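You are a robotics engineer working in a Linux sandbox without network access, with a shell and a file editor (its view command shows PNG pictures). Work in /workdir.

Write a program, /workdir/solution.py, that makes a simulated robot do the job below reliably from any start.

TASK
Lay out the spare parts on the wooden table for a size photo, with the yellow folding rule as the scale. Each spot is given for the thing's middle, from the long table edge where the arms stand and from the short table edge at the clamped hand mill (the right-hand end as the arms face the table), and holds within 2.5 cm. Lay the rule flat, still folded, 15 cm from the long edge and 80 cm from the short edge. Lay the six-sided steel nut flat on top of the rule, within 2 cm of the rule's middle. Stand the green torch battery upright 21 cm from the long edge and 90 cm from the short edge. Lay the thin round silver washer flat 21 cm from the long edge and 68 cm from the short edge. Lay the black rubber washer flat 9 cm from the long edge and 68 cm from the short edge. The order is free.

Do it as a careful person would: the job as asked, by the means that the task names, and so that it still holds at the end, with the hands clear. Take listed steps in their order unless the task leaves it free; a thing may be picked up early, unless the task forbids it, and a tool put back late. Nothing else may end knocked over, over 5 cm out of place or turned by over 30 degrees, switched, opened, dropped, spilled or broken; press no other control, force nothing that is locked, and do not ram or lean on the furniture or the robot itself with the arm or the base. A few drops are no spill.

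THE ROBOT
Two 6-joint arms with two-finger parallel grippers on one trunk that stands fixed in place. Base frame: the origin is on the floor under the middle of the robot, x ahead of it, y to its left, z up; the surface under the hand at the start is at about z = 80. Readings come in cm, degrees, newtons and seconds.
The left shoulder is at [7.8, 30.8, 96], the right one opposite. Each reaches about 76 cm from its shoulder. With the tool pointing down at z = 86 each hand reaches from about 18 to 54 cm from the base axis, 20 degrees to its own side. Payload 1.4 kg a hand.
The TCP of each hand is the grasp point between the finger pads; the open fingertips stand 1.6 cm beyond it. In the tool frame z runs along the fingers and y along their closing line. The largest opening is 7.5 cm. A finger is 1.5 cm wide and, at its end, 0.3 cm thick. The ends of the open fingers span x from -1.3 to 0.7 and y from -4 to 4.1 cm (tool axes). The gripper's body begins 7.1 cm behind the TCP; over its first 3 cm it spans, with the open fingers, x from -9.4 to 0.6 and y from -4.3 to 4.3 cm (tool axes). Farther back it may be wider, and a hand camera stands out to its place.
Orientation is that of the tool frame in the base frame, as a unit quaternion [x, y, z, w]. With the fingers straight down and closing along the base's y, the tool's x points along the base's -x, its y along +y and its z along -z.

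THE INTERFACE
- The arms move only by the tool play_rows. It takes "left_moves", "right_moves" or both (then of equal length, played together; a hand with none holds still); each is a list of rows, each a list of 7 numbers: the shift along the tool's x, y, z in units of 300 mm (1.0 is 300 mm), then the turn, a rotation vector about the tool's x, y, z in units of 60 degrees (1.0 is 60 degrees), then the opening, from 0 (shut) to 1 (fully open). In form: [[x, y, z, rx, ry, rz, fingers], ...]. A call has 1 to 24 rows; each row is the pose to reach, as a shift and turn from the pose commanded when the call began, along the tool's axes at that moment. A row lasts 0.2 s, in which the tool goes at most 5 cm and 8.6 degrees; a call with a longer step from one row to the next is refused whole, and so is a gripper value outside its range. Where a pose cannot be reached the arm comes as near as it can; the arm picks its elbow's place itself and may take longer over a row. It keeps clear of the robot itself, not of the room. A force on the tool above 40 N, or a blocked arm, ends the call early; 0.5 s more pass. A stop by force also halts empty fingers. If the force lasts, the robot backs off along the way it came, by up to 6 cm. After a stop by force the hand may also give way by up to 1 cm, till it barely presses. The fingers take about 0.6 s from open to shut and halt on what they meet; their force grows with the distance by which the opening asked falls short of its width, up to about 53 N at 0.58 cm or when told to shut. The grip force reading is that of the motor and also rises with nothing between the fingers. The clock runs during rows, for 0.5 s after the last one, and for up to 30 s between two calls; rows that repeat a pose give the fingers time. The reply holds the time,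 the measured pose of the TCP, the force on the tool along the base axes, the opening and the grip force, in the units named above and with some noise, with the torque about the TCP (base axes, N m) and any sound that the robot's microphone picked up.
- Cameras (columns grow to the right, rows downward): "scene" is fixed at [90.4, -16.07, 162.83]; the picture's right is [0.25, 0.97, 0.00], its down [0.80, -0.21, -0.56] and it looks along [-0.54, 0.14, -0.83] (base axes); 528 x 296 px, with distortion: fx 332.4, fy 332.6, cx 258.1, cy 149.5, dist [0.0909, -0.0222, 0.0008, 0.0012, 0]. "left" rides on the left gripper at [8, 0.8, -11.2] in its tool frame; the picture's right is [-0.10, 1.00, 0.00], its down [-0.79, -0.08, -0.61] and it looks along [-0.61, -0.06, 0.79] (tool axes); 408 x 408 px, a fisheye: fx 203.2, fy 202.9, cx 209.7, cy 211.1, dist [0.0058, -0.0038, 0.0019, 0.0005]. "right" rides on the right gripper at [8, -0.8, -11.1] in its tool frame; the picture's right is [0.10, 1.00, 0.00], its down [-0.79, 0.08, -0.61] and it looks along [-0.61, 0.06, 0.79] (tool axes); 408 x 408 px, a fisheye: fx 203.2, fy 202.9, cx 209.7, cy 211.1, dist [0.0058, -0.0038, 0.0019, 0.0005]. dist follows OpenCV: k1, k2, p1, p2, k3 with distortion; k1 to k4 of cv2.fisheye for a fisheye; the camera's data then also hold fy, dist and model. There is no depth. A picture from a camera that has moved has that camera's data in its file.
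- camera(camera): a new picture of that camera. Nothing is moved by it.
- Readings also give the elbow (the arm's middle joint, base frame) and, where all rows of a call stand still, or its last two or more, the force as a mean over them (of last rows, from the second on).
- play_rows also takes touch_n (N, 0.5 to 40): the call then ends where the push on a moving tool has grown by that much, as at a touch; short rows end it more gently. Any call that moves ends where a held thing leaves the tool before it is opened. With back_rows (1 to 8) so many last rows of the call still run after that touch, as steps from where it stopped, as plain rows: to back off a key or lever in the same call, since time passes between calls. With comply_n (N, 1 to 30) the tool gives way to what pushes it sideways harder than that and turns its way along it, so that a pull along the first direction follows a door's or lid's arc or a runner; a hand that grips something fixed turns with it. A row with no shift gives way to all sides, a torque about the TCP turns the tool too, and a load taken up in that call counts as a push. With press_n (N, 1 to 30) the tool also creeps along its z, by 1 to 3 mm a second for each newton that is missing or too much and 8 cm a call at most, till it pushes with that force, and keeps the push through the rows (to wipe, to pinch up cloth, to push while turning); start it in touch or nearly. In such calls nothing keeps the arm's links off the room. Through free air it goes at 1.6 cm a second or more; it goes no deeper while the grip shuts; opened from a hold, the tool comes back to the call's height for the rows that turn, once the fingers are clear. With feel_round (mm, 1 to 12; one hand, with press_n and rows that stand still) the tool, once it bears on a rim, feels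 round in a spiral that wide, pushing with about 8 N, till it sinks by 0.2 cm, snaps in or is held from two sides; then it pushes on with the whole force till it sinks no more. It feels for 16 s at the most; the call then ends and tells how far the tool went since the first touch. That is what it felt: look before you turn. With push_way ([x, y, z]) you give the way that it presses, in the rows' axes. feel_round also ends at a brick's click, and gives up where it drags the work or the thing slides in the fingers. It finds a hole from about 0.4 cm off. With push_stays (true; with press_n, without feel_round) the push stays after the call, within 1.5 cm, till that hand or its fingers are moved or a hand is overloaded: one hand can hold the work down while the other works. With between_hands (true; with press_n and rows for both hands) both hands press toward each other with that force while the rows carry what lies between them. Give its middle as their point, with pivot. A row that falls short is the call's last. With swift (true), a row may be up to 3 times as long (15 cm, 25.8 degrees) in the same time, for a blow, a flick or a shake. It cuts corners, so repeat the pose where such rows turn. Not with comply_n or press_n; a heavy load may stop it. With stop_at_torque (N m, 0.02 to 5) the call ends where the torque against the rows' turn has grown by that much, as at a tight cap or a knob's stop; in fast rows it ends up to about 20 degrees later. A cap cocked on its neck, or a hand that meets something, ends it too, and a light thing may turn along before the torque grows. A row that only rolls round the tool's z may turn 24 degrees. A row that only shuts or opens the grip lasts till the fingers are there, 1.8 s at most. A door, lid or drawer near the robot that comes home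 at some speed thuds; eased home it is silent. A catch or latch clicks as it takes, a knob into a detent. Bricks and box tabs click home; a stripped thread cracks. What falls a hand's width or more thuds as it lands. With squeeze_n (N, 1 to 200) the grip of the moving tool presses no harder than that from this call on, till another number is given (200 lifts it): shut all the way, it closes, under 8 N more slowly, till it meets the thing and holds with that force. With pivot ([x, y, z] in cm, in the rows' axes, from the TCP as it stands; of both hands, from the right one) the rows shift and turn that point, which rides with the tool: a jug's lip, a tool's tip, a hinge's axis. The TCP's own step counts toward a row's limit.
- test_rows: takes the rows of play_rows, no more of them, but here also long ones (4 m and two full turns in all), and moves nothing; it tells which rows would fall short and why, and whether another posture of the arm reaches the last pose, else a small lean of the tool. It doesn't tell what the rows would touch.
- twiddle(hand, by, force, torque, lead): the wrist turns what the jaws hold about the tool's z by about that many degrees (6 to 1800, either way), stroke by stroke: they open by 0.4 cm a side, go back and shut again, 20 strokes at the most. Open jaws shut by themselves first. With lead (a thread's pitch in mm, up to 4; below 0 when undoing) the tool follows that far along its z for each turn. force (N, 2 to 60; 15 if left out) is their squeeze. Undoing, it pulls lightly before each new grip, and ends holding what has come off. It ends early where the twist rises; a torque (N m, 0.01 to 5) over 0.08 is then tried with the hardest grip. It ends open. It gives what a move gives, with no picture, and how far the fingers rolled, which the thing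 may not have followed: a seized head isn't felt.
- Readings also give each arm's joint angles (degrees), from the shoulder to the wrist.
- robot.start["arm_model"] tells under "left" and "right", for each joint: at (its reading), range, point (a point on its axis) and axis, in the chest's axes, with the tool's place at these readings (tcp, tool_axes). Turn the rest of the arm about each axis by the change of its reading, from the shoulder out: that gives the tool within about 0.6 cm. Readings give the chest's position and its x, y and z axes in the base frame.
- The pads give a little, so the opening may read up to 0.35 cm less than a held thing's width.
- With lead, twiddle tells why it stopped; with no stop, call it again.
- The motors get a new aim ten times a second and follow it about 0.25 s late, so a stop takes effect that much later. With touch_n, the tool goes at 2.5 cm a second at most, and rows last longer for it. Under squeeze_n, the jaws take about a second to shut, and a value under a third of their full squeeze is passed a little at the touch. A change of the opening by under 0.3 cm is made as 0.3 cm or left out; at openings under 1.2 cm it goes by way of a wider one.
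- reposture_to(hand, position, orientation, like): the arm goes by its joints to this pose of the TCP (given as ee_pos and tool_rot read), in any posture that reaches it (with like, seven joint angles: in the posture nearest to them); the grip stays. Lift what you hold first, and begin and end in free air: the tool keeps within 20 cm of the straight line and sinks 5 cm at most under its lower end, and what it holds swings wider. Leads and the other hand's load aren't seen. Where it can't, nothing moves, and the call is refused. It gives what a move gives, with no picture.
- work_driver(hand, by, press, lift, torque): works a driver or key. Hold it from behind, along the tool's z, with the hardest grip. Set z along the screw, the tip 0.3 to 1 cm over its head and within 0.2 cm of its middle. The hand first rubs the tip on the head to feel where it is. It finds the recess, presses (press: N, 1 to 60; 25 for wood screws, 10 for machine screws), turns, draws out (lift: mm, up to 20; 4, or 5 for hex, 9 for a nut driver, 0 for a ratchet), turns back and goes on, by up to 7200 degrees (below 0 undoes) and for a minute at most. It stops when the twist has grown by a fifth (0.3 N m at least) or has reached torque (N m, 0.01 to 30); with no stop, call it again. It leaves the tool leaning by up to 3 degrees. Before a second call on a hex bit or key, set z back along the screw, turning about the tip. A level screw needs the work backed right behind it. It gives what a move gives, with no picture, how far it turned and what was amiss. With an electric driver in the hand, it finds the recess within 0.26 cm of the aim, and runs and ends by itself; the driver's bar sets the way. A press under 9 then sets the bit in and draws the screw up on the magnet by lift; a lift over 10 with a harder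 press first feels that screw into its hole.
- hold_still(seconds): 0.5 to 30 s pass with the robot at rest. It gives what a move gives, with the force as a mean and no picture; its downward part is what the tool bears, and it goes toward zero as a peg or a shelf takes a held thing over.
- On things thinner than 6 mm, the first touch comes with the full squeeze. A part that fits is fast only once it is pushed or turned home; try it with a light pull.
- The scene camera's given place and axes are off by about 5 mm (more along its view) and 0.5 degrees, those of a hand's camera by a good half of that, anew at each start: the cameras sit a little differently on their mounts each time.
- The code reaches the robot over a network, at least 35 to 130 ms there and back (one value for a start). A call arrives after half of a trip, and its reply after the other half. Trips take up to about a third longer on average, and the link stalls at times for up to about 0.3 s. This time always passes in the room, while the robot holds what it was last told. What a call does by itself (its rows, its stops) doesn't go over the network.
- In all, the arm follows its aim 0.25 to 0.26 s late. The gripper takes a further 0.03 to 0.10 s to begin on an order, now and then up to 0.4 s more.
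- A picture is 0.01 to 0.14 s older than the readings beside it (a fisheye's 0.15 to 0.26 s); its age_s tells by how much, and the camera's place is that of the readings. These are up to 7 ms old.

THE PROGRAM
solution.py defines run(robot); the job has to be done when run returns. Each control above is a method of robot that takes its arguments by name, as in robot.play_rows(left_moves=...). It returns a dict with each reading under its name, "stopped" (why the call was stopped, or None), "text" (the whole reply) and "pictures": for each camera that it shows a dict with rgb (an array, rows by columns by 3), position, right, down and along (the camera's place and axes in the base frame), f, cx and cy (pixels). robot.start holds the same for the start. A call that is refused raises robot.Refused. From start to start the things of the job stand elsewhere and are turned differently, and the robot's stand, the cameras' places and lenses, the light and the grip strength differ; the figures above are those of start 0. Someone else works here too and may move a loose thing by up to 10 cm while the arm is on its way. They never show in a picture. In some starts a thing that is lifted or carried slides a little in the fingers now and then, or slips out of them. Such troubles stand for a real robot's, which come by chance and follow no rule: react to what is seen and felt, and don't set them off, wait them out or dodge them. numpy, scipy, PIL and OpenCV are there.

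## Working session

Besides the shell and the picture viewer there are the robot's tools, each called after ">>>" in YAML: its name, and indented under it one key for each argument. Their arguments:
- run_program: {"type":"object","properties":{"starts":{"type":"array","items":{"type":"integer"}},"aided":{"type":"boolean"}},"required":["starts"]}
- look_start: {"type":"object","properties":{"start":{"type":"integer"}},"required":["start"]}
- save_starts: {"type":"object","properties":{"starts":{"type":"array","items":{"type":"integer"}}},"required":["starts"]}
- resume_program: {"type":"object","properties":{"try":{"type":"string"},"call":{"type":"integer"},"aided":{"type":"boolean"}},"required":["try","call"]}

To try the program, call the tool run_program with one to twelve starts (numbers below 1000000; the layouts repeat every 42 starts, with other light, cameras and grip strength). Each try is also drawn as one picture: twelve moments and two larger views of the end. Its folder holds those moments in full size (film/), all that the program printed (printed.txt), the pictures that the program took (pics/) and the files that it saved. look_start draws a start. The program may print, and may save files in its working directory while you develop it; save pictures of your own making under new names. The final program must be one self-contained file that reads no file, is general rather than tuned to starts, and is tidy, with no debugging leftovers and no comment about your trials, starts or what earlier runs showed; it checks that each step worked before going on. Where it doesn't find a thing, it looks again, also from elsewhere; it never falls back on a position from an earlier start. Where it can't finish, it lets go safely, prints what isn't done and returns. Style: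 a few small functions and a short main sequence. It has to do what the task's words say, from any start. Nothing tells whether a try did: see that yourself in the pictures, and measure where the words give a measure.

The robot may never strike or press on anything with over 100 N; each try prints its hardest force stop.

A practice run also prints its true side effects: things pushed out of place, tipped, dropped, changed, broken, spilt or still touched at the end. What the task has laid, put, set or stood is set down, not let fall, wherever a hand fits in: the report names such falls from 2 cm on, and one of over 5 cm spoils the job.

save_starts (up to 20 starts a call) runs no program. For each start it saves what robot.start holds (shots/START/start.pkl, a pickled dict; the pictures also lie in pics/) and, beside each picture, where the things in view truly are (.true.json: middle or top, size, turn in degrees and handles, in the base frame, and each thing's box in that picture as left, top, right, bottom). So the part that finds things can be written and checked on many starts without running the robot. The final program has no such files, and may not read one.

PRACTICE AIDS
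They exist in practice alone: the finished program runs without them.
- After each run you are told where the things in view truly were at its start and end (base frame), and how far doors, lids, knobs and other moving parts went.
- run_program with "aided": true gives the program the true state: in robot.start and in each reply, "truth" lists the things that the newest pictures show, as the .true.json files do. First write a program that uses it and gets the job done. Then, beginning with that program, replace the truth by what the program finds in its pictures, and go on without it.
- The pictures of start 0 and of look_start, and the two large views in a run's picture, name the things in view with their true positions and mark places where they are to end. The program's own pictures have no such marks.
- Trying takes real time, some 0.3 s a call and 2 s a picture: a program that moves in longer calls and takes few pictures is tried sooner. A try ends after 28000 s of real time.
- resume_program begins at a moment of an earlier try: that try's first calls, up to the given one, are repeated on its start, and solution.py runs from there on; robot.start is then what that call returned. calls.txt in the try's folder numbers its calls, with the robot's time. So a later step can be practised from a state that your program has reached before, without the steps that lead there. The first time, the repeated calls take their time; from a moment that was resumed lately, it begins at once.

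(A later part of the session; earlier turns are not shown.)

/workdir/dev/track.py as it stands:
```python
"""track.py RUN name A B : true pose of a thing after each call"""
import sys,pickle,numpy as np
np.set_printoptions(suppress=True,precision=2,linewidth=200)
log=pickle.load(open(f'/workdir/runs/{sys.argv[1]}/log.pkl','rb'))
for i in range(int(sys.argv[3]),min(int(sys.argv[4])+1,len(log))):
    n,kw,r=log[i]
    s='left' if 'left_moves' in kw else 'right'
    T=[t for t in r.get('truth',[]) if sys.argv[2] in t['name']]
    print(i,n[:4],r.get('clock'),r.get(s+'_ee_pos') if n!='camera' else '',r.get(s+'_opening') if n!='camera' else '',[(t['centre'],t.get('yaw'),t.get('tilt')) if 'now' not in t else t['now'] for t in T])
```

>>> run_program:
  starts: [51,31,46,57,42,43,44,49]
  aided: true

```text
start 51: the program ran to its end; ended at 261 s after 180 calls; force stops 0; side effects: none; picture: runs/020_start51/film.png
truly, at the start (base frame, cm): folding rule middle [50.0, 18.0, 80.1], turned 150.0 degrees; work table middle [77.5, 2.0, 40.0], turned 90.0 degrees; large nut middle [44.4, -19.1, 80.4], turned -96.0 degrees; torch battery middle [44.3, 35.5, 83.0], turned 47.0 degrees; steel washer middle [42.0, -29.6, 80.1], turned 2.0 degrees; tap washer middle [54.0, -20.6, 80.2], turned 12.0 degrees; last rule leg middle [50.0, 18.0, 81.5], turned to 0.0 degrees (shut 0.0, open 180.0); fourth rule leg middle [50.0, 18.0, 81.2], turned to 0.0 degrees (shut 0.0, open 180.0); third rule leg middle [50.0, 18.0, 80.8], turned to -0.0 degrees (shut 0.0, open 180.0); second rule leg middle [50.0, 18.0, 80.5], turned to -0.0 degrees (shut 0.0, open 180.0); striped table cloth middle [55.9, 69.8, 80.1], its own corners [[71.3, 61.7, 80.1], [71.1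, 62.5, 80.3], [41.3, 62.2, 80.2], [41.2, 62.4, 80.1]], 54% lying open
truly, at the end (base frame, cm): folding rule middle [50.4, 2.0, 80.1], turned 172.0 degrees; work table middle [77.5, 2.0, 40.0], turned 90.0 degrees; large nut middle [50.6, 2.1, 82.1], turned -115.0 degrees; torch battery middle [55.4, 12.3, 83.0], turned 18.0 degrees; steel washer middle [56.1, -10.2, 80.1], turned 22.0 degrees; tap washer middle [44.4, -10.0, 80.2], turned 100.0 degrees; water jug middle [50.7, -65.9, 88.5], turned -70.0 degrees; last rule leg middle [50.4, 2.0, 81.5], turned to 0.0 degrees (shut 0.0, open 180.0); fourth rule leg middle [50.4, 2.0, 81.2], turned to 0.0 degrees (shut 0.0, open 180.0); third rule leg middle [50.4, 2.0, 80.8], turned to 0.0 degrees (shut 0.0, open 180.0); second rule leg middle [50.4, 2.0, 80.5], turned to 0.0 degrees (shut 0.0, open 180.0); yellow dishcloth middle [68.3, 38.9, 81.9], its own corners [[64.0, 28.9, 80.1], [71.6, 38.8, 80.1], [67.3, 48.8, 80.1], [73.2, 37.0, 83.5]], 37% lying open
truly, parts that move: last rule leg turns from 0 (shut) to 180 (open) degrees: 0 at the start, 0 to 0 on the way, 0 at the end; fourth rule leg turns from 0 (shut) to 180 (open) degrees: 0 at the start, 0 to 0 on the way, 0 at the end; third rule leg turns from 0 (shut) to 180 (open) degrees: -0 at the start, -0 to -0 on the way, 0 at the end; second rule leg turns from 0 (shut) to 180 (open) degrees: -0 at the start, -0 to -0 on the way, 0 at the end
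All five things are in place.

start 31: the program ran to its end; ended at 241 s after 176 calls; force stops 0; side effects: none; picture: runs/020_start31/film.png
truly, at the start (base frame, cm): folding rule middle [45.0, 13.0, 80.1], turned 150.0 degrees; work table middle [72.5, -3.0, 40.0], turned 90.0 degrees; large nut middle [55.6, -19.0, 80.4], turned 162.0 degrees; torch battery middle [34.7, 21.0, 83.0], turned -3.0 degrees; steel washer middle [37.2, -18.1, 80.1], turned 138.0 degrees; tap washer middle [38.3, -11.3, 80.2], turned -36.0 degrees; striped table cloth middle [50.9, 64.8, 80.1], its own corners [[66.3, 56.7, 80.1], [66.1, 57.5, 80.3], [36.3, 57.2, 80.2], [36.2, 57.4, 80.1]], 54% lying open; last rule leg middle [45.0, 13.0, 81.5], turned to 0.0 degrees (shut 0.0, open 180.0); fourth rule leg middle [45.0, 13.0, 81.2], turned to 0.0 degrees (shut 0.0, open 180.0); third rule leg middle [45.0, 13.0, 80.8], turned to -0.0 degrees (shut 0.0, open 180.0); second rule leg middle [45.0, 13.0, 80.5], turned to -0.0 degrees (shut 0.0, open 180.0); yellow dishcloth middle [63.3, 33.9, 81.9], its own corners [[59.0, 23.9, 80.1], [66.6, 33.8, 80.1], [62.3, 43.8, 80.1], [68.2, 32.0, 83.5]], 37% lying open
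truly, at the end (base frame, cm): folding rule middle [45.3, -3.0, 80.1], turned -180.0 degrees; work table middle [72.5, -3.0, 40.0], turned 90.0 degrees; large nut middle [45.0, -3.3, 82.1], turned 156.0 degrees; torch battery middle [50.5, 7.2, 83.0], turned -15.0 degrees; steel washer middle [50.9, -14.8, 80.1], turned 150.0 degrees; tap washer middle [39.2, -15.0, 80.2], turned -42.0 degrees; yellow dishcloth middle [63.3, 33.9, 81.9], its own corners [[59.0, 23.9, 80.1], [66.6, 33.8, 80.1], [62.3, 43.8, 80.1], [68.2, 32.0, 83.5]], 37% lying open; last rule leg middle [45.3, -3.0, 81.5], turned to 0.0 degrees (shut 0.0, open 180.0); fourth rule leg middle [45.3, -3.0, 81.2], turned to 0.1 degrees (shut 0.0, open 180.0); third rule leg middle [45.3, -3.0, 80.8], turned to 0.0 degrees (shut 0.0, open 180.0); second rule leg middle [45.3, -3.0, 80.5], turned to 0.0 degrees (shut 0.0, open 180.0); water jug middle [45.7, -70.9, 88.5], turned -70.0 degrees; striped table cloth middle [50.9, 64.8, 80.1], its own corners [[66.3, 56.7, 80.1], [66.1, 57.5, 80.3], [36.3, 57.2, 80.2], [36.2, 57.4, 80.1]], 54% lying open; half lime middle [67.0, -33.0, 80.9], turned 90.0 degrees; half lime middle [67.0, -38.0, 80.9], turned 90.0 degrees; spoon middle [65.0, -50.0, 80.3], turned -170.0 degrees
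truly, parts that move: last rule leg turns from 0 (shut) to 180 (open) degrees: 0 at the start, 0 to 0 on the way, 0 at the end; fourth rule leg turns from 0 (shut) to 180 (open) degrees: 0 at the start, 0 to 0.1 on the way, 0.1 at the end; third rule leg turns from 0 (shut) to 180 (open) degrees: -0 at the start, -0 to -0 on the way, 0 at the end; second rule leg turns from 0 (shut) to 180 (open) degrees: -0 at the start, -0 to -0 on the way, 0 at the end
All five things are in place.

start 46: the program ran to its end; ended at 257 s after 177 calls; force stops 0; side effects: none; picture: runs/020_start46/film.png
truly, at the start (base frame, cm): folding rule middle [45.0, 18.0, 80.1], turned 150.0 degrees; work table middle [72.5, 2.0, 40.0], turned 90.0 degrees; large nut middle [45.7, -18.5, 80.4], turned 40.0 degrees; torch battery middle [59.0, 22.8, 83.0], turned 89.0 degrees; steel washer middle [46.4, -29.8, 80.1], turned -129.0 degrees; tap washer middle [37.4, -23.7, 80.2], turned 115.0 degrees; last rule leg middle [45.0, 18.0, 81.5], turned to 0.0 degrees (shut 0.0, open 180.0); fourth rule leg middle [45.0, 18.0, 81.2], turned to 0.0 degrees (shut 0.0, open 180.0); third rule leg middle [45.0, 18.0, 80.8], turned to -0.0 degrees (shut 0.0, open 180.0); second rule leg middle [45.0, 18.0, 80.5], turned to -0.0 degrees (shut 0.0, open 180.0); striped table cloth middle [50.9, 69.8, 80.1], its own corners [[66.3, 61.7, 80.1], [66.1, 62.5, 80.3], [36.3, 62.2, 80.2], [36.2, 62.4, 80.1]], 54% lying open; yellow dishcloth middle [63.3, 38.9, 81.9], its own corners [[59.0, 28.9, 80.1], [66.6, 38.8, 80.1], [62.3, 48.8, 80.1], [68.2, 37.0, 83.5]], 37% lying open
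truly, at the end (base frame, cm): folding rule middle [45.2, 2.2, 80.1], turned -180.0 degrees; work table middle [72.5, 2.0, 40.0], turned 90.0 degrees; large nut middle [45.1, 2.2, 82.1], turned 36.0 degrees; torch battery middle [51.2, 12.3, 83.0], turned 84.0 degrees; steel washer middle [50.9, -10.0, 80.1], turned -120.0 degrees; tap washer middle [39.1, -10.1, 80.2], turned 135.0 degrees; water jug middle [45.7, -65.9, 88.5], turned -70.0 degrees; yellow dishcloth middle [63.3, 38.9, 81.9], its own corners [[59.0, 28.9, 80.1], [66.6, 38.8, 80.1], [62.3, 48.8, 80.1], [68.2, 37.0, 83.5]], 37% lying open; last rule leg middle [45.2, 2.2, 81.5], turned to 0.0 degrees (shut 0.0, open 180.0); fourth rule leg middle [45.2, 2.1, 81.2], turned to 0.3 degrees (shut 0.0, open 180.0); third rule leg middle [45.2, 2.2, 80.8], turned to 0.2 degrees (shut 0.0, open 180.0); second rule leg middle [45.2, 2.2, 80.5], turned to 0.2 degrees (shut 0.0, open 180.0); spoon middle [65.0, -45.0, 80.3], turned -170.0 degrees; half lime middle [67.0, -33.0, 80.9], turned 90.0 degrees; half lime middle [67.0, -28.0, 80.9], turned 90.0 degrees
truly, parts that move: last rule leg turns from 0 (shut) to 180 (open) degrees: 0 at the start, 0 to 0 on the way, 0 at the end; fourth rule leg turns from 0 (shut) to 180 (open) degrees: 0 at the start, 0 to 0.3 on the way, 0.3 at the end; third rule leg turns from 0 (shut) to 180 (open) degrees: -0 at the start, -0 to 0.2 on the way, 0.2 at the end; second rule leg turns from 0 (shut) to 180 (open) degrees: -0 at the start, -0 to 0.2 on the way, 0.2 at the end
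All five things are in place.

start 57: the program ran to its end; ended at 258 s after 188 calls; force stops 0; side effects: none; picture: runs/020_start57/film.png
truly, at the start (base frame, cm): folding rule middle [45.0, 8.0, 80.1], turned 150.0 degrees; work table middle [72.5, -8.0, 40.0], turned 90.0 degrees; large nut middle [64.1, -30.0, 80.4], turned -27.0 degrees; torch battery middle [42.6, 27.4, 83.0], turned -162.0 degrees; steel washer middle [43.2, -35.0, 80.1], turned -61.0 degrees; tap washer middle [34.9, -28.1, 80.2], turned 146.0 degrees; striped table cloth middle [50.9, 59.8, 80.1], its own corners [[66.4, 51.7, 80.1], [66.1, 52.5, 80.3], [36.3, 52.2, 80.2], [36.2, 52.4, 80.1]], 54% lying open; half lime middle [67.0, -38.0, 80.9], turned 90.0 degrees; yellow dishcloth middle [63.3, 28.9, 81.9], its own corners [[59.0, 18.9, 80.1], [66.6, 28.8, 80.1], [62.3, 38.8, 80.1], [68.2, 27.0, 83.5]], 37% lying open; half lime middle [67.0, -43.0, 80.9], turned 90.0 degrees; last rule leg middle [45.0, 8.0, 81.5], turned to 0.0 degrees (shut 0.0, open 180.0); fourth rule leg middle [45.0, 8.0, 81.2], turned to 0.0 degrees (shut 0.0, open 180.0); third rule leg middle [45.0, 8.0, 80.8], turned to -0.0 degrees (shut 0.0, open 180.0); second rule leg middle [45.0, 8.0, 80.5], turned to -0.0 degrees (shut 0.0, open 180.0); flat bread roll middle [68.9, -14.3, 82.3]; spoon middle [65.0, -55.0, 80.3], turned -170.0 degrees
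truly, at the end (base frame, cm): folding rule middle [45.3, -7.7, 80.1], turned 165.0 degrees; work table middle [72.5, -8.0, 40.0], turned 90.0 degrees; large nut middle [45.8, -8.0, 82.1], turned -14.0 degrees; torch battery middle [50.5, 2.7, 83.0], turned 171.0 degrees; steel washer middle [51.4, -19.8, 80.1], turned -51.0 degrees; tap washer middle [39.3, -19.9, 80.2], turned 162.0 degrees; last rule leg middle [45.3, -7.7, 81.5], turned to 0.1 degrees (shut 0.0, open 180.0); fourth rule leg middle [45.3, -7.7, 81.2], turned to 0.0 degrees (shut 0.0, open 180.0); third rule leg middle [45.3, -7.7, 80.8], turned to 0.0 degrees (shut 0.0, open 180.0); second rule leg middle [45.3, -7.7, 80.5], turned to 0.0 degrees (shut 0.0, open 180.0); striped table cloth middle [50.9, 59.8, 80.1], its own corners [[66.4, 51.7, 80.1], [66.1, 52.5, 80.3], [36.3, 52.2, 80.2], [36.2, 52.4, 80.1]], 54% lying open; yellow dishcloth middle [63.3, 28.9, 81.9], its own corners [[59.0, 18.9, 80.1], [66.6, 28.8, 80.1], [62.3, 38.8, 80.1], [68.2, 27.0, 83.5]], 37% lying open; half lime middle [67.0, -38.0, 80.9], turned 90.0 degrees; half lime middle [67.0, -43.0, 80.9], turned 90.0 degrees
truly, parts that move: last rule leg turns from 0 (shut) to 180 (open) degrees: 0 at the start, 0 to 0.1 on the way, 0.1 at the end; fourth rule leg turns from 0 (shut) to 180 (open) degrees: 0 at the start, 0 to 0 on the way, 0 at the end; third rule leg turns from 0 (shut) to 180 (open) degrees: -0 at the start, -0 to -0 on the way, 0 at the end; second rule leg turns from 0 (shut) to 180 (open) degrees: -0 at the start, -0 to -0 on the way, 0 at the end
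All five things are in place.

start 42: the program ran to its end; ended at 276 s after 190 calls; force stops 0; side effects: none; picture: runs/020_start42/film.png
truly, at the start (base frame, cm): folding rule middle [45.0, 13.0, 80.1], turned 150.0 degrees; work table middle [72.5, -3.0, 40.0], turned 90.0 degrees; large nut middle [63.4, -25.5, 80.4], turned -153.0 degrees; torch battery middle [50.8, 23.6, 83.0], turned 37.0 degrees; steel washer middle [34.8, -32.8, 80.1], turned -127.0 degrees; tap washer middle [35.6, -20.8, 80.2], turned 118.0 degrees; striped table cloth middle [50.9, 64.8, 80.1], its own corners [[66.4, 56.7, 80.1], [66.1, 57.5, 80.3], [36.3, 57.2, 80.2], [36.2, 57.4, 80.1]], 54% lying open; last rule leg middle [45.0, 13.0, 81.5], turned to 0.0 degrees (shut 0.0, open 180.0); fourth rule leg middle [45.0, 13.0, 81.2], turned to 0.0 degrees (shut 0.0, open 180.0); third rule leg middle [45.0, 13.0, 80.8], turned to -0.0 degrees (shut 0.0, open 180.0); second rule leg middle [45.0, 13.0, 80.5], turned to -0.0 degrees (shut 0.0, open 180.0); yellow dishcloth middle [63.3, 33.9, 81.9], its own corners [[59.0, 23.9, 80.1], [66.6, 33.8, 80.1], [62.3, 43.8, 80.1], [68.2, 32.0, 83.5]], 37% lying open; half lime middle [67.0, -33.0, 80.9], turned 90.0 degrees; half lime middle [67.0, -38.0, 80.9], turned 90.0 degrees; flat bread roll middle [68.9, -9.3, 82.3]
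truly, at the end (base frame, cm): folding rule middle [45.3, -2.8, 80.1], turned -180.0 degrees; work table middle [72.5, -3.0, 40.0], turned 90.0 degrees; large nut middle [44.7, -2.9, 82.1], turned -143.0 degrees; torch battery middle [50.7, 7.4, 83.0], turned 18.0 degrees; steel washer middle [51.2, -15.1, 80.1], turned -178.0 degrees; tap washer middle [39.0, -14.8, 80.2], turned 99.0 degrees; yellow dishcloth middle [63.3, 33.9, 81.9], its own corners [[59.0, 23.9, 80.1], [66.6, 33.8, 80.1], [62.3, 43.8, 80.1], [68.2, 32.0, 83.5]], 37% lying open; last rule leg middle [45.3, -2.8, 81.5], turned to 0.0 degrees (shut 0.0, open 180.0); fourth rule leg middle [45.3, -2.8, 81.2], turned to 0.0 degrees (shut 0.0, open 180.0); third rule leg middle [45.3, -2.8, 80.8], turned to 0.0 degrees (shut 0.0, open 180.0); second rule leg middle [45.3, -2.8, 80.5], turned to 0.0 degrees (shut 0.0, open 180.0); water jug middle [45.7, -71.0, 88.5], turned -70.0 degrees; striped table cloth middle [50.9, 64.8, 80.1], its own corners [[66.4, 56.7, 80.1], [66.1, 57.5, 80.3], [36.3, 57.2, 80.2], [36.2, 57.4, 80.1]], 54% lying open; half lime middle [67.0, -33.0, 80.9], turned 90.0 degrees; half lime middle [67.0, -38.0, 80.9], turned 90.0 degrees; spoon middle [65.0, -50.0, 80.3], turned -170.0 degrees
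truly, parts that move: last rule leg turns from 0 (shut) to 180 (open) degrees: 0 at the start, 0 to 0 on the way, 0 at the end; fourth rule leg turns from 0 (shut) to 180 (open) degrees: 0 at the start, 0 to 0 on the way, 0 at the end; third rule leg turns from 0 (shut) to 180 (open) degrees: -0 at the start, -0 to -0 on the way, 0 at the end; second rule leg turns from 0 (shut) to 180 (open) degrees: -0 at the start, -0 to -0 on the way, 0 at the end
All five things are in place.

start 43: the program ran to its end; ended at 282 s after 194 calls; force stops 0; side effects: none; picture: runs/020_start43/film.png
truly, at the start (base frame, cm): folding rule middle [45.0, 8.0, 80.1], turned 150.0 degrees; work table middle [72.5, -8.0, 40.0], turned 90.0 degrees; large nut middle [53.7, -16.7, 80.4], turned -41.0 degrees; torch battery middle [52.5, 29.4, 83.0], turned 42.0 degrees; steel washer middle [57.0, -35.1, 80.1], turned 51.0 degrees; tap washer middle [43.6, -36.8, 80.2], turned 107.0 degrees; striped table cloth middle [50.9, 59.8, 80.1], its own corners [[66.4, 51.7, 80.1], [66.1, 52.5, 80.3], [36.3, 52.2, 80.2], [36.2, 52.4, 80.1]], 54% lying open; last rule leg middle [45.0, 8.0, 81.5], turned to 0.0 degrees (shut 0.0, open 180.0); fourth rule leg middle [45.0, 8.0, 81.2], turned to 0.0 degrees (shut 0.0, open 180.0); third rule leg middle [45.0, 8.0, 80.8], turned to -0.0 degrees (shut 0.0, open 180.0); second rule leg middle [45.0, 8.0, 80.5], turned to -0.0 degrees (shut 0.0, open 180.0); yellow dishcloth middle [63.3, 28.9, 81.9], its own corners [[59.0, 18.9, 80.1], [66.6, 28.8, 80.1], [62.3, 38.8, 80.1], [68.2, 27.0, 83.5]], 37% lying open; flat bread roll middle [68.9, -14.3, 82.3]; half lime middle [67.0, -38.0, 80.9], turned 90.0 degrees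; bread plate middle [69.0, -14.0, 80.9], turned 90.0 degrees
truly, at the end (base frame, cm): folding rule middle [45.3, -8.0, 80.1], turned -180.0 degrees; work table middle [72.5, -8.0, 40.0], turned 90.0 degrees; large nut middle [45.1, -8.2, 82.1], turned 27.0 degrees; torch battery middle [50.5, 2.6, 83.0], turned 10.0 degrees; steel washer middle [51.1, -20.0, 80.1], turned 70.0 degrees; tap washer middle [39.2, -19.9, 80.2], turned 127.0 degrees; last rule leg middle [45.3, -8.0, 81.5], turned to 0.0 degrees (shut 0.0, open 180.0); fourth rule leg middle [45.3, -8.0, 81.2], turned to 0.0 degrees (shut 0.0, open 180.0); third rule leg middle [45.3, -8.0, 80.8], turned to 0.0 degrees (shut 0.0, open 180.0); second rule leg middle [45.3, -8.0, 80.5], turned to 0.0 degrees (shut 0.0, open 180.0); yellow dishcloth middle [63.3, 28.9, 81.9], its own corners [[59.0, 18.9, 80.1], [66.6, 28.8, 80.1], [62.3, 38.8, 80.1], [68.2, 27.0, 83.5]], 37% lying open; striped table cloth middle [50.9, 59.8, 80.1], its own corners [[66.4, 51.7, 80.1], [66.1, 52.5, 80.3], [36.3, 52.2, 80.2], [36.2, 52.4, 80.1]], 54% lying open; half lime middle [67.0, -38.0, 80.9], turned 90.0 degrees; half lime middle [67.0, -43.0, 80.9], turned 90.0 degrees
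truly, parts that move: last rule leg turns from 0 (shut) to 180 (open) degrees: 0 at the start, 0 to 0 on the way, 0 at the end; fourth rule leg turns from 0 (shut) to 180 (open) degrees: 0 at the start, 0 to 0 on the way, 0 at the end; third rule leg turns from 0 (shut) to 180 (open) degrees: -0 at the start, -0 to -0 on the way, 0 at the end; second rule leg turns from 0 (shut) to 180 (open) degrees: -0 at the start, -0 to -0 on the way, 0 at the end; citrus press ram slides from 0 (shut) to 47 (open) mm: 0 at the start, 0 to 0 on the way, 0 at the end; lime squeezer handle turns from 0 (shut) to 115 (open) degrees: -0 at the start, -0 to -0 on the way, -0 at the end
All five things are in place.

start 44: the program ran to its end; ended at 323 s after 238 calls; force stops 0; side effects: none; picture: runs/020_start44/film.png
truly, at the start (base frame, cm): folding rule middle [50.0, 13.0, 80.1], turned 150.0 degrees; work table middle [77.5, -3.0, 40.0], turned 90.0 degrees; large nut middle [60.3, -15.5, 80.4], turned -100.0 degrees; torch battery middle [52.8, 25.0, 83.0], turned 85.0 degrees; steel washer middle [43.7, -13.0, 80.1], turned -73.0 degrees; tap washer middle [52.1, -10.2, 80.2], turned 94.0 degrees; striped table cloth middle [55.9, 64.8, 80.1], its own corners [[71.3, 56.7, 80.1], [71.1, 57.5, 80.3], [41.3, 57.2, 80.2], [41.2, 57.4, 80.1]], 54% lying open; last rule leg middle [50.0, 13.0, 81.5], turned to 0.0 degrees (shut 0.0, open 180.0); fourth rule leg middle [50.0, 13.0, 81.2], turned to 0.0 degrees (shut 0.0, open 180.0); third rule leg middle [50.0, 13.0, 80.8], turned to -0.0 degrees (shut 0.0, open 180.0); second rule leg middle [50.0, 13.0, 80.5], turned to -0.0 degrees (shut 0.0, open 180.0)
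truly, at the end (base frame, cm): folding rule middle [50.3, -2.8, 80.1], turned -180.0 degrees; work table middle [77.5, -3.0, 40.0], turned 90.0 degrees; large nut middle [50.4, -2.7, 82.1], turned -93.0 degrees; torch battery middle [55.3, 7.5, 83.0], turned 80.0 degrees; steel washer middle [56.3, -14.7, 80.1], turned -91.0 degrees; tap washer middle [44.0, -14.8, 80.2], turned 93.0 degrees; last rule leg middle [50.3, -2.7, 81.5], turned to 0.1 degrees (shut 0.0, open 180.0); fourth rule leg middle [50.3, -2.8, 81.2], turned to 0.0 degrees (shut 0.0, open 180.0); third rule leg middle [50.3, -2.8, 80.8], turned to 0.0 degrees (shut 0.0, open 180.0); second rule leg middle [50.3, -2.8, 80.5], turned to 0.0 degrees (shut 0.0, open 180.0); yellow dishcloth middle [68.3, 33.9, 81.9], its own corners [[64.0, 23.9, 80.1], [71.6, 33.8, 80.1], [67.3, 43.8, 80.1], [73.2, 32.0, 83.5]], 37% lying open; water jug middle [50.7, -70.9, 88.5], turned -70.0 degrees
truly, parts that move: last rule leg turns from 0 (shut) to 180 (open) degrees: 0 at the start, 0 to 0.1 on the way, 0.1 at the end; fourth rule leg turns from 0 (shut) to 180 (open) degrees: 0 at the start, 0 to 0 on the way, 0 at the end; third rule leg turns from 0 (shut) to 180 (open) degrees: -0 at the start, -0 to -0 on the way, 0 at the end; second rule leg turns from 0 (shut) to 180 (open) degrees: -0 at the start, -0 to -0 on the way, 0 at the end
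All five things are in place.

start 49: the program ran to its end; ended at 256 s after 186 calls; force stops 0; side effects: none; picture: runs/020_start49/film.png
truly, at the start (base frame, cm): folding rule middle [45.0, 18.0, 80.1], turned 150.0 degrees; work table middle [72.5, 2.0, 40.0], turned 90.0 degrees; large nut middle [50.9, -22.0, 80.4], turned -106.0 degrees; torch battery middle [44.3, 27.2, 83.0], turned 172.0 degrees; steel washer middle [37.8, -10.3, 80.1], turned 43.0 degrees; tap washer middle [31.6, -8.3, 80.2], turned 72.0 degrees; last rule leg middle [45.0, 18.0, 81.5], turned to 0.0 degrees (shut 0.0, open 180.0); fourth rule leg middle [45.0, 18.0, 81.2], turned to 0.0 degrees (shut 0.0, open 180.0); third rule leg middle [45.0, 18.0, 80.8], turned to -0.0 degrees (shut 0.0, open 180.0); second rule leg middle [45.0, 18.0, 80.5], turned to -0.0 degrees (shut 0.0, open 180.0); striped table cloth middle [50.9, 69.8, 80.1], its own corners [[66.3, 61.7, 80.1], [66.1, 62.5, 80.3], [36.3, 62.2, 80.2], [36.2, 62.4, 80.1]], 54% lying open; yellow dishcloth middle [63.3, 38.9, 81.9], its own corners [[59.0, 28.9, 80.1], [66.6, 38.8, 80.1], [62.3, 48.8, 80.1], [68.2, 37.0, 83.5]], 37% lying open; half lime middle [67.0, -28.0, 80.9], turned 90.0 degrees; flat bread roll middle [68.9, -4.3, 82.3]
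truly, at the end (base frame, cm): folding rule middle [45.4, 2.0, 80.1], turned -180.0 degrees; work table middle [72.5, 2.0, 40.0], turned 90.0 degrees; large nut middle [45.1, 2.0, 82.1], turned -111.0 degrees; torch battery middle [50.5, 12.1, 83.0], turned 154.0 degrees; steel washer middle [51.2, -9.8, 80.1], turned 25.0 degrees; tap washer middle [39.3, -10.0, 80.2], turned 95.0 degrees; water jug middle [45.7, -65.9, 88.5], turned -70.0 degrees; yellow dishcloth middle [63.3, 38.9, 81.9], its own corners [[59.0, 28.9, 80.1], [66.6, 38.8, 80.1], [62.3, 48.8, 80.1], [68.2, 37.0, 83.5]], 37% lying open; last rule leg middle [45.4, 2.0, 81.5], turned to 0.0 degrees (shut 0.0, open 180.0); fourth rule leg middle [45.4, 2.0, 81.2], turned to 0.1 degrees (shut 0.0, open 180.0); third rule leg middle [45.4, 2.0, 80.8], turned to 0.1 degrees (shut 0.0, open 180.0); second rule leg middle [45.4, 2.0, 80.5], turned to -0.0 degrees (shut 0.0, open 180.0); spoon middle [65.0, -45.0, 80.3], turned -170.0 degrees; half lime middle [67.0, -33.0, 80.9], turned 90.0 degrees; half lime middle [67.0, -28.0, 80.9], turned 90.0 degrees
truly, parts that move: last rule leg turns from 0 (shut) to 180 (open) degrees: 0 at the start, 0 to 0 on the way, 0 at the end; fourth rule leg turns from 0 (shut) to 180 (open) degrees: 0 at the start, 0 to 0.1 on the way, 0.1 at the end; third rule leg turns from 0 (shut) to 180 (open) degrees: -0 at the start, -0 to 0.1 on the way, 0.1 at the end; second rule leg turns from 0 (shut) to 180 (open) degrees: -0 at the start, -0 to -0 on the way, -0 at the end
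All five things are in place.
```

```bash
cd /workdir/dev; python3 events.py 020; grep -h -E "let go|gripped" ../runs/020*/notes.txt | head -90
```

```text
020_start31 177 OK  [0.3 0.5 0.2 0.2 0.4] fan 0.1 | 56:slide steel washer [0.5 0.6 0.5] tilt 1 open 2.26 | 105:slide folding rule [-0.1  1.   0.7] tilt 1 open 1.56 | 154:slide large nut [-0.3 -0.9  0.1] tilt 1 open 1.85
020_start42 191 OK  [0.4 0.5 0.2 0.2 0.6] fan 0.0 | 44:moved tap washer [-2.1  8.6  0. ] tilt 0 | 168:slide large nut [0.  0.8 0.1] tilt 1 open 1.84
020_start43 195 OK  [0.3 0.8 0.1 0.2 0.3] fan 0.0 | 
020_start44 239 OK  [0.4 0.9 0.4 0.2 0.1] fan 0.1 | 66:moved torch battery [ 0.6 -6.   0. ] tilt 0 | 67:moved torch battery [ 0.3 -3.8  0. ] tilt 0 | 147:MISS steel washer
020_start46 178 OK  [0.3 0.4 0.1 0.1 0.1] fan 0.3 | 128:slide torch battery [ 0.5 -0.   1.4] tilt 0 open 3.31
020_start49 187 OK  [0.4 0.5 0.3 0.3 0.3] fan 0.1 | 105:slide folding rule [-0.4  0.7  0.1] tilt 0 open 1.57 | 140:moved large nut [-0.5  2.   0. ] tilt 0 | 141:moved large nut [-0.9  3.5  0. ] tilt 0
020_start51 181 OK  [0.4 0.7 0.2 0.4 0.2] fan 0.0 | 
020_start57 189 OK  [0.4 0.9 0.4 0.3 0.6] fan 0.1 | 68:moved steel washer [-0.8  6.7  0. ] tilt 0
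  gripped 2.26 [-0.21 -0.05 -0.11]
  let go [-0.33  0.05  0.08]
  gripped 1.68 [-0.09  0.   -0.06]
  let go [-0.1  -0.17  0.02]
  gripped 1.56 [-0.09 -0.02  0.01]
  let go [ 0.04 -0.01  0.33]
  gripped 3.22 [-0.21  0.1   0.19]
  let go [-0.28  0.19  0.12]
  gripped 1.85 [-0.34 -0.23 -0.22]
  let go [-0.23 -0.26  0.17]
  gripped 1.66 [-0.25 -0.09  0.04]
  let go [-0.16 -0.41  0.06]
  gripped 2.3 [-0.18  0.02 -0.01]
  let go [ 0.32 -0.05  0.19]
  gripped 1.58 [-0.2  -0.07  0.05]
  let go [-0.03  0.06  0.19]
  gripped 3.17 [ 0.06  0.08 -0.08]
  let go [-0.18  0.15  0.08]
  gripped 1.84 [ 0.04 -0.1  -0.  ]
  let go [-0.22 -0.18  0.05]
  gripped 1.64 [-0.21 -0.03 -0.01]
  let go [-0.25  0.19  0.07]
  gripped 1.57 [-0.1  -0.03  0.22]
  let go [ 0.2  -0.12  0.56]
  gripped 3.14 [-0.24  0.09 -0.21]
  let go [-0.3   0.37  0.12]
  gripped 1.83 [-0.14 -0.08  0.3 ]
  let go [-0.13 -0.22  0.12]
  gripped 2.27 [ 0.18 -0.18 -0.03]
  let go [-0.14  0.16  0.06]
  gripped 1.57 [-0.14  0.16  0.21]
  let go [-0.02  0.45  0.2 ]
  gripped 3.09 [-0.17 -0.13  0.14]
  let go [-0.3   0.19  0.04]
  gripped 1.82 [-0.06  0.05 -0.18]
  let go [-0.05 -0.02  0.25]
  gripped 0.0 [0.64 0.4  0.04]
  let go [-11.62   1.9    0.2 ]
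  gripped 2.18 [-0.08  0.05  0.01]
  let go [ 0.01 -0.17  0.13]
  gripped 1.63 [-0.02  0.18  0.07]
  let go [-0.09  0.01  0.15]
  gripped 1.65 [-0.26 -0.12  0.03]
  let go [-0.13 -0.31  0.12]
  gripped 2.2 [-0.02 -0.01  0.  ]
  let go [0.1  0.01 0.14]
  gripped 1.57 [-0.26 -0.11  0.08]
  let go [-0.19  0.13  0.54]
  gripped 3.19 [-0.32 -0.09 -0.2 ]
  let go [0.38 0.08 1.51]
  gripped 1.85 [ 0.01 -0.17  0.08]
  let go [-0.03 -0.03  0.24]
  gripped 2.2 [-0.08  0.06 -0.  ]
  let go [-0.12  0.09  0.15]
  gripped 1.69 [-0.11  0.06  0.01]
  let go [ 0.17 -0.25  0.12]
  gripped 1.57 [-0.04  0.05  0.12]
  let go [0.11 0.12 0.22]
  gripped 3.11 [-0.21 -0.1  -0.09]
  let go [-0.28  0.14  0.07]
  gripped 1.58 [-0.    0.    0.06]
  let go [-0.16 -0.04  0.19]
  gripped 1.63 [-0.17 -0.18 -0.  ]
  let go [ 0.01 -0.05  0.19]
  gripped 2.2 [ 0.04 -0.11  0.05]
  let go [-0.18 -0.16  0.22]
  gripped 1.58 [-0.21  0.09  0.07]
  let go [0.19 0.09 0.26]
  gripped 3.1 [-0.39 -0.12 -0.35]
  let go [-0.43  0.35 -0.06]
  gripped 1.6 [-0.14  0.1  -0.11]
  let go [ 0.09 -0.07  0.32]
  gripped 1.65 [-0.17  0.01 -0.05]
  let go [-0.11 -0.24  0.06]
  gripped 2.25 [-0.02 -0.01 -0.07]
  let go [-0.18 -0.13  0.03]
  gripped 1.56 [-0.1   0.02  0.14]
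  let go [0.05 0.25 0.17]
  gripped 3.18 [-0.13 -0.08 -0.23]
  let go [-0.24  0.18  0.03]
  gripped 1.59 [-0.04  0.08  0.11]
  let go [-0.11 -0.24  0.05]
```

```bash
cd /workdir; cat runs/020_start51/notes.txt | cut -c1-160
```

```text
  grain 1.6 482 86
  grain 3.2 513 179
  grain 1.6 572 180
  grain 0.8 574 173
  pick folding rule [(88.3, 6, 50.0, 18.0), (-0.1, 1, 75.0, 31.0), (-0.9, 1, 48.0, 15.0)]
  pick battery [(13.1, 2, 45.0, 35.0)]
  pick silver washer [(53.5, 6, 42.0, -30.0), (-0.3, 3, 69.0, 13.0), (-0.6, 1, 70.0, -37.0)]
  pick rubber washer [(11.6, 8, 54.0, -21.0), (-1.1, 1, 71.0, -53.0), (-1.8, 1, 71.0, -51.0)]
  pick steel nut [(47.3, 9, 44.0, -19.0), (-0.1, 1, 67.0, 46.0), (-0.6, 1, 50.0, 34.0)]
survey [ 35.16 -78.18] ('folding rule', array([50.  , 18.06])) ('battery', array([44.62, 36.08])) ('silver washer', array([ 41.91, -29.79])) ('rubber washer', a
TRANSFER 41 rubber washer right take [ 53.93 -20.72] -64 lean 0 5.5 put [ 44.16 -10.18] 27 4.6
confirm 45 rubber washer [(array([ 53.9 , -20.52]), 0, 1.7, 0.0)] [ 1.46  3.21  2.4   3.03  2.54 -3.4  -1.44 -0.7 ]
confirm 48 rubber washer [(array([ 53.87, -20.52]), 0, 1.9, 0.0)] [ 2.13  3.42  4.14  2.05  1.3  -4.   -2.85 -1.11]
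  lower 1.2 [ 0.14 -0.11  1.43] 
  lower 0.45 [-0.15 -0.12  0.3 ] 
  lower -0.8 [-0.2  -0.14  0.01] 
  lower -0.8 [-0.14 -0.14 -0.  ] 
  gripped 1.63 [-0.17 -0.18 -0.  ]
  lifted 1.5 2 1.63 
  carried 1.5 1.63 [-0.19 -0.06 -0.45] 
  carried 1.5 1.63 [-0.15 -0.06 -0.23] 
  lower 1.2 [0.11 0.04 1.43] 
  lower 0.45 [-0.03 -0.05  0.31] 
  lower 0 [ 0.01 -0.    0.13] 
  let go [ 0.01 -0.05  0.19]
confirm 64 rubber washer [(array([ 44.36, -10.28]), 0, 1.82, 0.0)] [ 2.15  3.35  3.57  4.18  3.81 -3.75 -5.05 -0.82]
TRANSFER 65 silver washer right take [ 41.91 -29.79] 0 lean 20 6.2 put [ 56.16 -10.18] 22 6.8
confirm 69 silver washer [(array([ 41.88, -29.86]), 0, 2.0, 0.0)] [1.69 3.22 3.26 2.39 2.71 3.14 2.75 0.67]
confirm 72 silver washer [(array([ 41.85, -29.89]), 0, 1.9, 0.0)] [ 1.3   2.77  3.    2.61  3.33  2.39 -0.72  0.11]
  lower 1.2 [ 0.1  -0.    1.18] 
  lower 0.45 [-0.19 -0.01  0.22] 
  lower -0.8 [-0.21  0.04  0.04] 
  lower -0.8 [-0.21 -0.04  0.05] 
  gripped 2.2 [ 0.04 -0.11  0.05]
  lifted 1.5 4 2.2 
  carried 1.5 2.2 [ 0.1  -0.06  0.01] 
  carried 1.5 2.2 [0.18 0.01 0.14] 
  carried 1.5 2.2 [-0.04 -0.1   0.18] 
  carried 1.5 2.2 [ 0.07 -0.06  0.17] 
  lower 1.2 [ 0.1  -0.02  1.4 ] 
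  lower 0.45 [-0.23 -0.12  0.13] 
  let go [-0.18 -0.16  0.22]
confirm 89 silver washer [(array([ 56.13, -10.31]), 0, 2.0, 0.0)] [2.02 4.16 3.75 2.75 1.55 3.62 4.52 0.1 ]
TRANSFER 90 folding rule left take [50.   18.06] -29 lean 12 8.7 put [50.16  1.82] -8 7.2
confirm 95 folding rule [(array([49.85, 17.98]), 150, 2.31, 0.0)] 
confirm 98 folding rule [(array([49.85, 17.94]), 150, 2.4, 0.0)] 
  lower 1.2 [-0.2   0.18  1.01] 
  lower 0.45 [-0.22  0.22  0.3 ] 
  lower -0.8 [-0.29  0.18  0.06] 
  lower -0.8 [-0.28  0.22  0.05] 
  gripped 1.58 [-0.21  0.09  0.07]
  lifted 2.4 3 1.58 
  carried 2.4 1.58 [-0.04 -0.1  -0.16] 
  carried 2.4 1.58 [-0.04  0.11 -0.07] 
  carried 2.4 1.58 [ 0.08  0.15 -0.11] 
  lower 1.2 [-0.17  0.25  0.79] 
  lower 0.45 [-0.16  0.22  0.28] 
  lower 0 [-0.14  0.2   0.2 ] 
  lower 0 [0.14 0.04 0.21] 
  let go [0.19 0.09 0.26]
confirm 116 folding rule [(array([50.27,  1.83]), 172, 1.97, 0.0)] 
TRANSFER 117 battery left take [44.62 36.08] 9 lean 18 9.0 put [56.16 11.82] -20 5.5
confirm 120 battery [(array([44.57, 35.79]), 0, 0.87, 0.0)] 
confirm 123 battery [(array([44.64, 35.63]), 0, 1.39, 0.0)] 
  lower 1.2 [-0.12 -0.1   1.11] 
  lower 0.45 [-0.18 -0.01  0.46] 
  lower 0 [-0.32 -0.06 -0.3 ] 
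  gripped 3.1 [-0.39 -0.12 -0.35]
  lifted 1.5 4 3.1 
  carried 1.5 3.1 [-0.1  -0.12 -0.07] 
  carried 1.5 3.1 [-0.33 -0.06 -0.11] 
  carried 1.5 3.1 [-0.17  0.01 -0.24] 
  carried 1.5 3.1 [-0.19  0.14 -0.13] 
  lower 1.2 [-0.3   0.22  0.46] 
  lower 0.45 [-0.35  0.22  0.18] 
  lower 0 [-0.35  0.29  0.06] 
  let go [-0.43  0.35 -0.06]
confirm 141 battery [(array([55.9 , 12.15]), 0, 1.37, 0.0)] 
TRANSFER 142 steel nut right take [ 44.38 -19.17] 22 lean 24 4.6 put [50.27  1.83] 6 4.8
confirm 146 steel nut [(array([ 44.35, -19.2 ]), -8, 1.72, 0.0)] [ 2.14  3.93  5.04  2.28  1.12 -2.76  4.87  0.22]
confirm 149 steel nut [(array([ 44.35, -19.27]), -8, 1.09, 0.0)] [ 2.27  3.71  5.9   1.9   0.49 -2.58  4.82  0.81]
  lower 1.2 [0.   0.03 1.27] 
  lower 0.45 [-0.23 -0.04  0.35] 
  lower 0 [-0.13  0.07 -0.1 ] 
  gripped 1.6 [-0.14  0.1  -0.11]
  lifted 1.9 3 1.6 
  carried 1.9 1.6 [0.   0.   0.07] 
  carried 3.2 1.6 [ 0.01 -0.05  0.  ] 
  carried 3.2 1.6 [-0.13 -0.08  0.24] 
confirm 160 folding rule [(array([50.39,  2.07]), 172, 1.33, 0.0)] 
  lower 1.4 [ 0.04 -0.08  1.68] 
  lower 0.65 [-0.12 -0.12  0.51] 
  lower 0.2 [0.04 0.01 0.32] 
  let go [ 0.09 -0.07  0.32]
confirm 168 folding rule [(array([50.41,  1.94]), 172, 1.53, 0.0)] 
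confirm 168 steel nut [(array([50.76,  2.04]), -22, 2.0, 0.0)] [ 2.64  3.45  6.63  1.8   1.55 -3.47  3.51  0.91]
confirm 172 rubber washer [(array([ 44.46, -10.21]), 0, 1.32, 0.0)] [ 0.75  3.25  1.3   2.17  1.04 -2.86 -1.38 -0.32]
confirm 175 silver washer [(array([ 56.2 , -10.51]), 0, 1.39, 0.0)] [1.11 4.16 2.53 2.1  0.79 3.56 4.75 0.29]
confirm 175 folding rule [(array([50.73,  1.87]), 173, 1.58, 0.0)] 
confirm 179 battery [(array([55.7 , 12.05]), 0, 0.58, 0.0)] 
confirm 179 steel nut [(array([50.66,  1.94]), -25, 2.0, 0.0)] [ 3.    3.38  6.96  2.    1.67 -3.72  1.12  0.83]
```

```bash
cd /workdir; grep -n -A32 "TRANSFER 1[23][0-9] silver" runs/020_start44/notes.txt | cut -c1-170; grep -A22 "TRANSFER.*battery" runs/020_start46/notes.txt | cut -c1-150; cd dev; python3 track.py 020_start44 "steel washer" 132 150; python3 track.py 020_start46 "torch battery" 120 140
```

```text
72:TRANSFER 135 silver washer right take [ 44.21 -12.96] 24 lean 16 4.7 put [ 56.61 -15.04] 16 2.2
73-confirm 139 silver washer [(array([ 44.14, -13.13]), 0, 1.27, 0.0)] [1.37 3.99 2.43 1.93 0.67 3.54 5.41 0.32]
74-confirm 142 silver washer [(array([ 44.14, -13.13]), 0, 1.98, 0.0)] [1.8  3.64 3.65 1.81 1.38 3.26 3.93 0.21]
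75-  lower 1.2 [0.11 0.   1.25] 
76-  lower 0.45 [-0.17 -0.14  0.45] 
77-  lower -0.8 [-0.26 -0.13  0.02] 
78-  lower -0.8 [-0.12 -0.11  0.03] 
79-  gripped 0.0 [0.64 0.4  0.04]
80-  let go [-11.62   1.9    0.2 ]
81-confirm 152 silver washer [(array([ 44.17, -13.27]), 0, -0.94, 0.0)] [-0.77  1.48  2.68 -1.54 -0.25  1.05  2.68 -0.35]
82-SEARCH silver washer [ 44.89 -12.68]
83-  pick silver washer [(11.9, 1, 43.0, -13.0), (-2.0, 1, 71.0, -33.0), (-2.6, 1, 67.0, -6.0)]
84-  found [ 43.32 -12.92] 80.0 2
85-confirm 162 rubber washer [(array([ 52.67, -10.49]), 0, 1.46, 0.0)] [ 0.96  3.5   1.13  2.19  1.23 -2.94 -0.96 -0.46]
86-confirm 162 silver washer [] [ 0.96  3.5   1.13  2.19  1.23 -2.94 -0.96 -0.46]
87-confirm 162 folding rule [(array([51.17, -2.9 ]), 180, 1.76, 0.0)] 
88-confirm 162 steel nut [(array([51.14, -2.88]), -2, 2.0, 0.0)] [ 3.16  3.65  6.67  3.19  2.22 -3.36  4.86  0.4 ]
89-confirm 165 silver washer [(array([ 43.35, -12.88]), 0, 1.84, 0.0)] [2.19 3.67 3.72 2.16 1.24 3.85 4.83 0.21]
90-confirm 169 battery [(array([56.22,  7.28]), 0, 1.52, 0.0)] 
91-TRANSFER 170 silver washer right take [ 43.35 -12.88] 25 lean 16 4.4 put [ 56.61 -15.04] 16 2.1
92-confirm 174 silver washer [(array([ 43.28, -12.95]), 0, 1.25, 0.0)] [1.26 3.97 2.27 1.97 0.65 3.37 5.4  0.09]
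93-confirm 177 silver washer [(array([ 43.28, -12.89]), 0, 1.97, 0.0)] [ 1.93  3.65  3.7   2.06  1.37  3.42  4.44 -0.16]
94-  lower 1.2 [ 0.03 -0.08  1.27] 
95-  lower 0.45 [-0.09 -0.1   0.36] 
96-  lower -0.8 [-0.22 -0.11  0.  ] 
97-  lower -0.8 [-0.19 -0.18  0.02] 
98-  gripped 2.18 [-0.08  0.05  0.01]
99-  lifted 1.5 2 2.18 
100-  carried 1.6 2.18 [-0.09 -0.02  0.24] 
101-  carried 1.6 2.18 [-0.12 -0.13  0.3 ] 
102-  lower 1.2 [-0.09  0.01  1.25] 
103-  lower 0.45 [-0.03 -0.    0.54] 
104-  lower 0 [-0.08  0.04  0.22] 
TRANSFER 117 battery left take [59.92 22.43] -8 lean 18 9.0 put [51.54 11.76] -22 4.9
confirm 120 battery [(array([59.74, 22.62]), 0, 1.61, 0.0)] 
confirm 123 battery [(array([59.75, 22.71]), 0, 1.89, 0.0)] 
  lower 1.2 [ 0.08 -0.1   1.65] 
  lower 0.45 [-0.29 -0.02 -0.21] 
  gripped 3.19 [-0.32 -0.09 -0.2 ]
  lifted 1.5 2 3.31 
  carried 1.5 3.12 [-0.02  0.06 -0.15] 
  carried 1.5 3.12 [-0.03  0.15 -0.08] 
  lower 1.2 [0.21 0.04 1.57] 
  lower 0.45 [0.27 0.04 1.43] 
  lower 0 [0.35 0.08 1.39] 
  let go [0.38 0.08 1.51]
confirm 138 battery [(array([51.95, 11.76]), 0, 1.66, 0.0)] 
TRANSFER 139 steel nut right take [ 46.06 -18.81] 13 lean 16 4.9 put [45.4   1.86] 9 4.2
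confirm 143 steel nut [(array([ 46.03, -18.84]), 10, 2.0, 0.0)] [ 3.14  3.54  7.62  1.96  1.53 -4.55  4.16  0.82]
confirm 146 steel nut [(array([ 45.99, -18.81]), 12, 1.83, 0.0)] [ 1.23  1.89  3.1   1.31  1.94 -3.36 -2.82  1.12]
  lower 1.2 [ 0.02 -0.1   1.14] 
  lower 0.45 [-0.03 -0.13  0.51] 
  lower 0 [-0.02 -0.11  0.07] 
  gripped 1.85 [ 0.01 -0.17  0.08]
  lifted 1.5 3 1.85 
  carried 1.5 1.85 [-0.03  0.01 -0.02] 
132 play 183.1 [58.02, 6.42, 91.23] 7.49 [([43.7, -13.0, 80.1], -73.0, 0)]
133 hold 184.1 [27.1, -33.91, 99.71] 7.5 [([43.7, -13.0, 80.1], -73.0, 0)]
134 came None   [([43.7, -13.0, 80.1], -73.0, 0)]
135 play 188.0 [27.76, 33.64, 99.55] 7.49 [([43.7, -13.0, 80.1], -73.0, 0)]
136 play 190.1 [43.84, -12.46, 90.9] 5.14 [([43.7, -13.0, 80.1], -73.0, 0)]
137 play 191.5 [43.85, -12.57, 85.9] 5.14 [([43.7, -13.0, 80.1], -73.0, 0)]
138 hold 192.5 [43.85, -12.58, 85.89] 5.14 [([43.7, -13.0, 80.1], -73.0, 0)]
139 came None   [([43.7, -13.0, 80.1], -73.0, 0)]
140 play 194.2 [43.52, -12.7, 82.87] 5.14 [([43.7, -13.0, 80.1], -73.0, 0)]
141 hold 195.3 [43.51, -12.7, 82.87] 5.14 [([43.7, -13.0, 80.1], -73.0, 0)]
142 came None   [([43.7, -13.0, 80.1], -73.0, 0)]
143 play 196.6 [43.86, -12.63, 83.03] 5.14 [([43.7, -13.0, 80.1], -73.0, 0)]
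144 play 197.9 [43.58, -12.77, 82.22] 5.14 [([43.7, -13.0, 80.1], -73.0, 0)]
145 play 199.7 [43.5, -12.77, 81.79] 5.14 [([43.7, -13.0, 80.1], -73.0, 0)]
146 play 201.1 [43.64, -12.74, 81.8] 5.14 [([43.7, -13.0, 80.1], -73.0, 0)]
147 play 205.0 [44.39, -12.23, 81.83] 0.0 [([42.9, -12.9, 80.1], -71.0, 0)]
148 play 206.2 [44.41, -12.25, 81.89] 0.0 [([42.9, -12.9, 80.1], -71.0, 0)]
149 play 207.5 [44.61, -12.66, 82.0] 5.06 [([42.9, -12.9, 80.1], -71.0, 0)]
150 play 208.9 [44.76, -12.73, 84.96] 5.06 [([42.9, -12.9, 80.1], -71.0, 0)]
120 came None   [([59.0, 22.8, 83.0], 89.0, 0)]
121 play 181.7 [59.03, 22.48, 89.11] 6.57 [([59.0, 22.8, 83.0], 89.0, 0)]
122 hold 182.8 [27.47, -33.76, 100.04] 3.9 [([59.0, 22.8, 83.0], 89.0, 0)]
123 came None   [([59.0, 22.8, 83.0], 89.0, 0)]
124 play 184.7 [59.12, 22.54, 85.57] 6.57 [([59.0, 22.8, 83.0], 89.0, 0)]
125 play 186.5 [58.77, 22.63, 83.7] 6.57 [([59.0, 22.8, 83.0], 89.0, 0)]
126 play 187.7 [58.77, 22.58, 83.74] 6.57 [([59.0, 22.8, 83.0], 89.0, 0)]
127 play 190.2 [58.74, 22.56, 83.71] 3.19 [([59.0, 22.7, 83.0], 89.0, 0)]
128 play 191.5 [58.6, 22.58, 85.19] 3.31 [([58.8, 22.8, 83.0], 97.0, 0)]
129 play 193.2 [54.96, 17.28, 85.26] 3.12 [([55.2, 17.6, 83.1], 90.0, 1)]
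130 play 194.8 [50.89, 11.93, 85.32] 3.12 [([51.1, 12.3, 83.1], 83.0, 1)]
131 play 196.0 [50.85, 11.93, 85.27] 3.12 [([51.1, 12.3, 83.1], 83.0, 2)]
132 play 197.7 [50.91, 11.93, 85.13] 3.11 [([51.1, 12.3, 83.1], 84.0, 1)]
133 play 199.9 [50.99, 11.97, 85.09] 3.11 [([51.2, 12.3, 83.0], 84.0, 0)]
134 play 201.1 [51.03, 11.96, 85.23] 3.11 [([51.2, 12.3, 83.1], 84.0, 0)]
135 play 202.3 [51.02, 11.96, 85.21] 5.41 [([51.2, 12.3, 83.0], 84.0, 0)]
136 play 204.1 [51.02, 12.05, 90.39] 5.41 [([51.2, 12.3, 83.0], 84.0, 0)]
137 hold 205.2 [27.44, -33.77, 100.04] 3.9 [([51.2, 12.3, 83.0], 84.0, 0)]
138 came None   [([51.2, 12.3, 83.0], 84.0, 0)]
139 play 208.8 [27.48, 34.38, 99.94] 5.41 [([51.2, 12.3, 83.0], 84.0, 0)]
140 play 210.8 [45.71, -18.78, 90.83] 4.39 [([51.2, 12.3, 83.0], 84.0, 0)]
```

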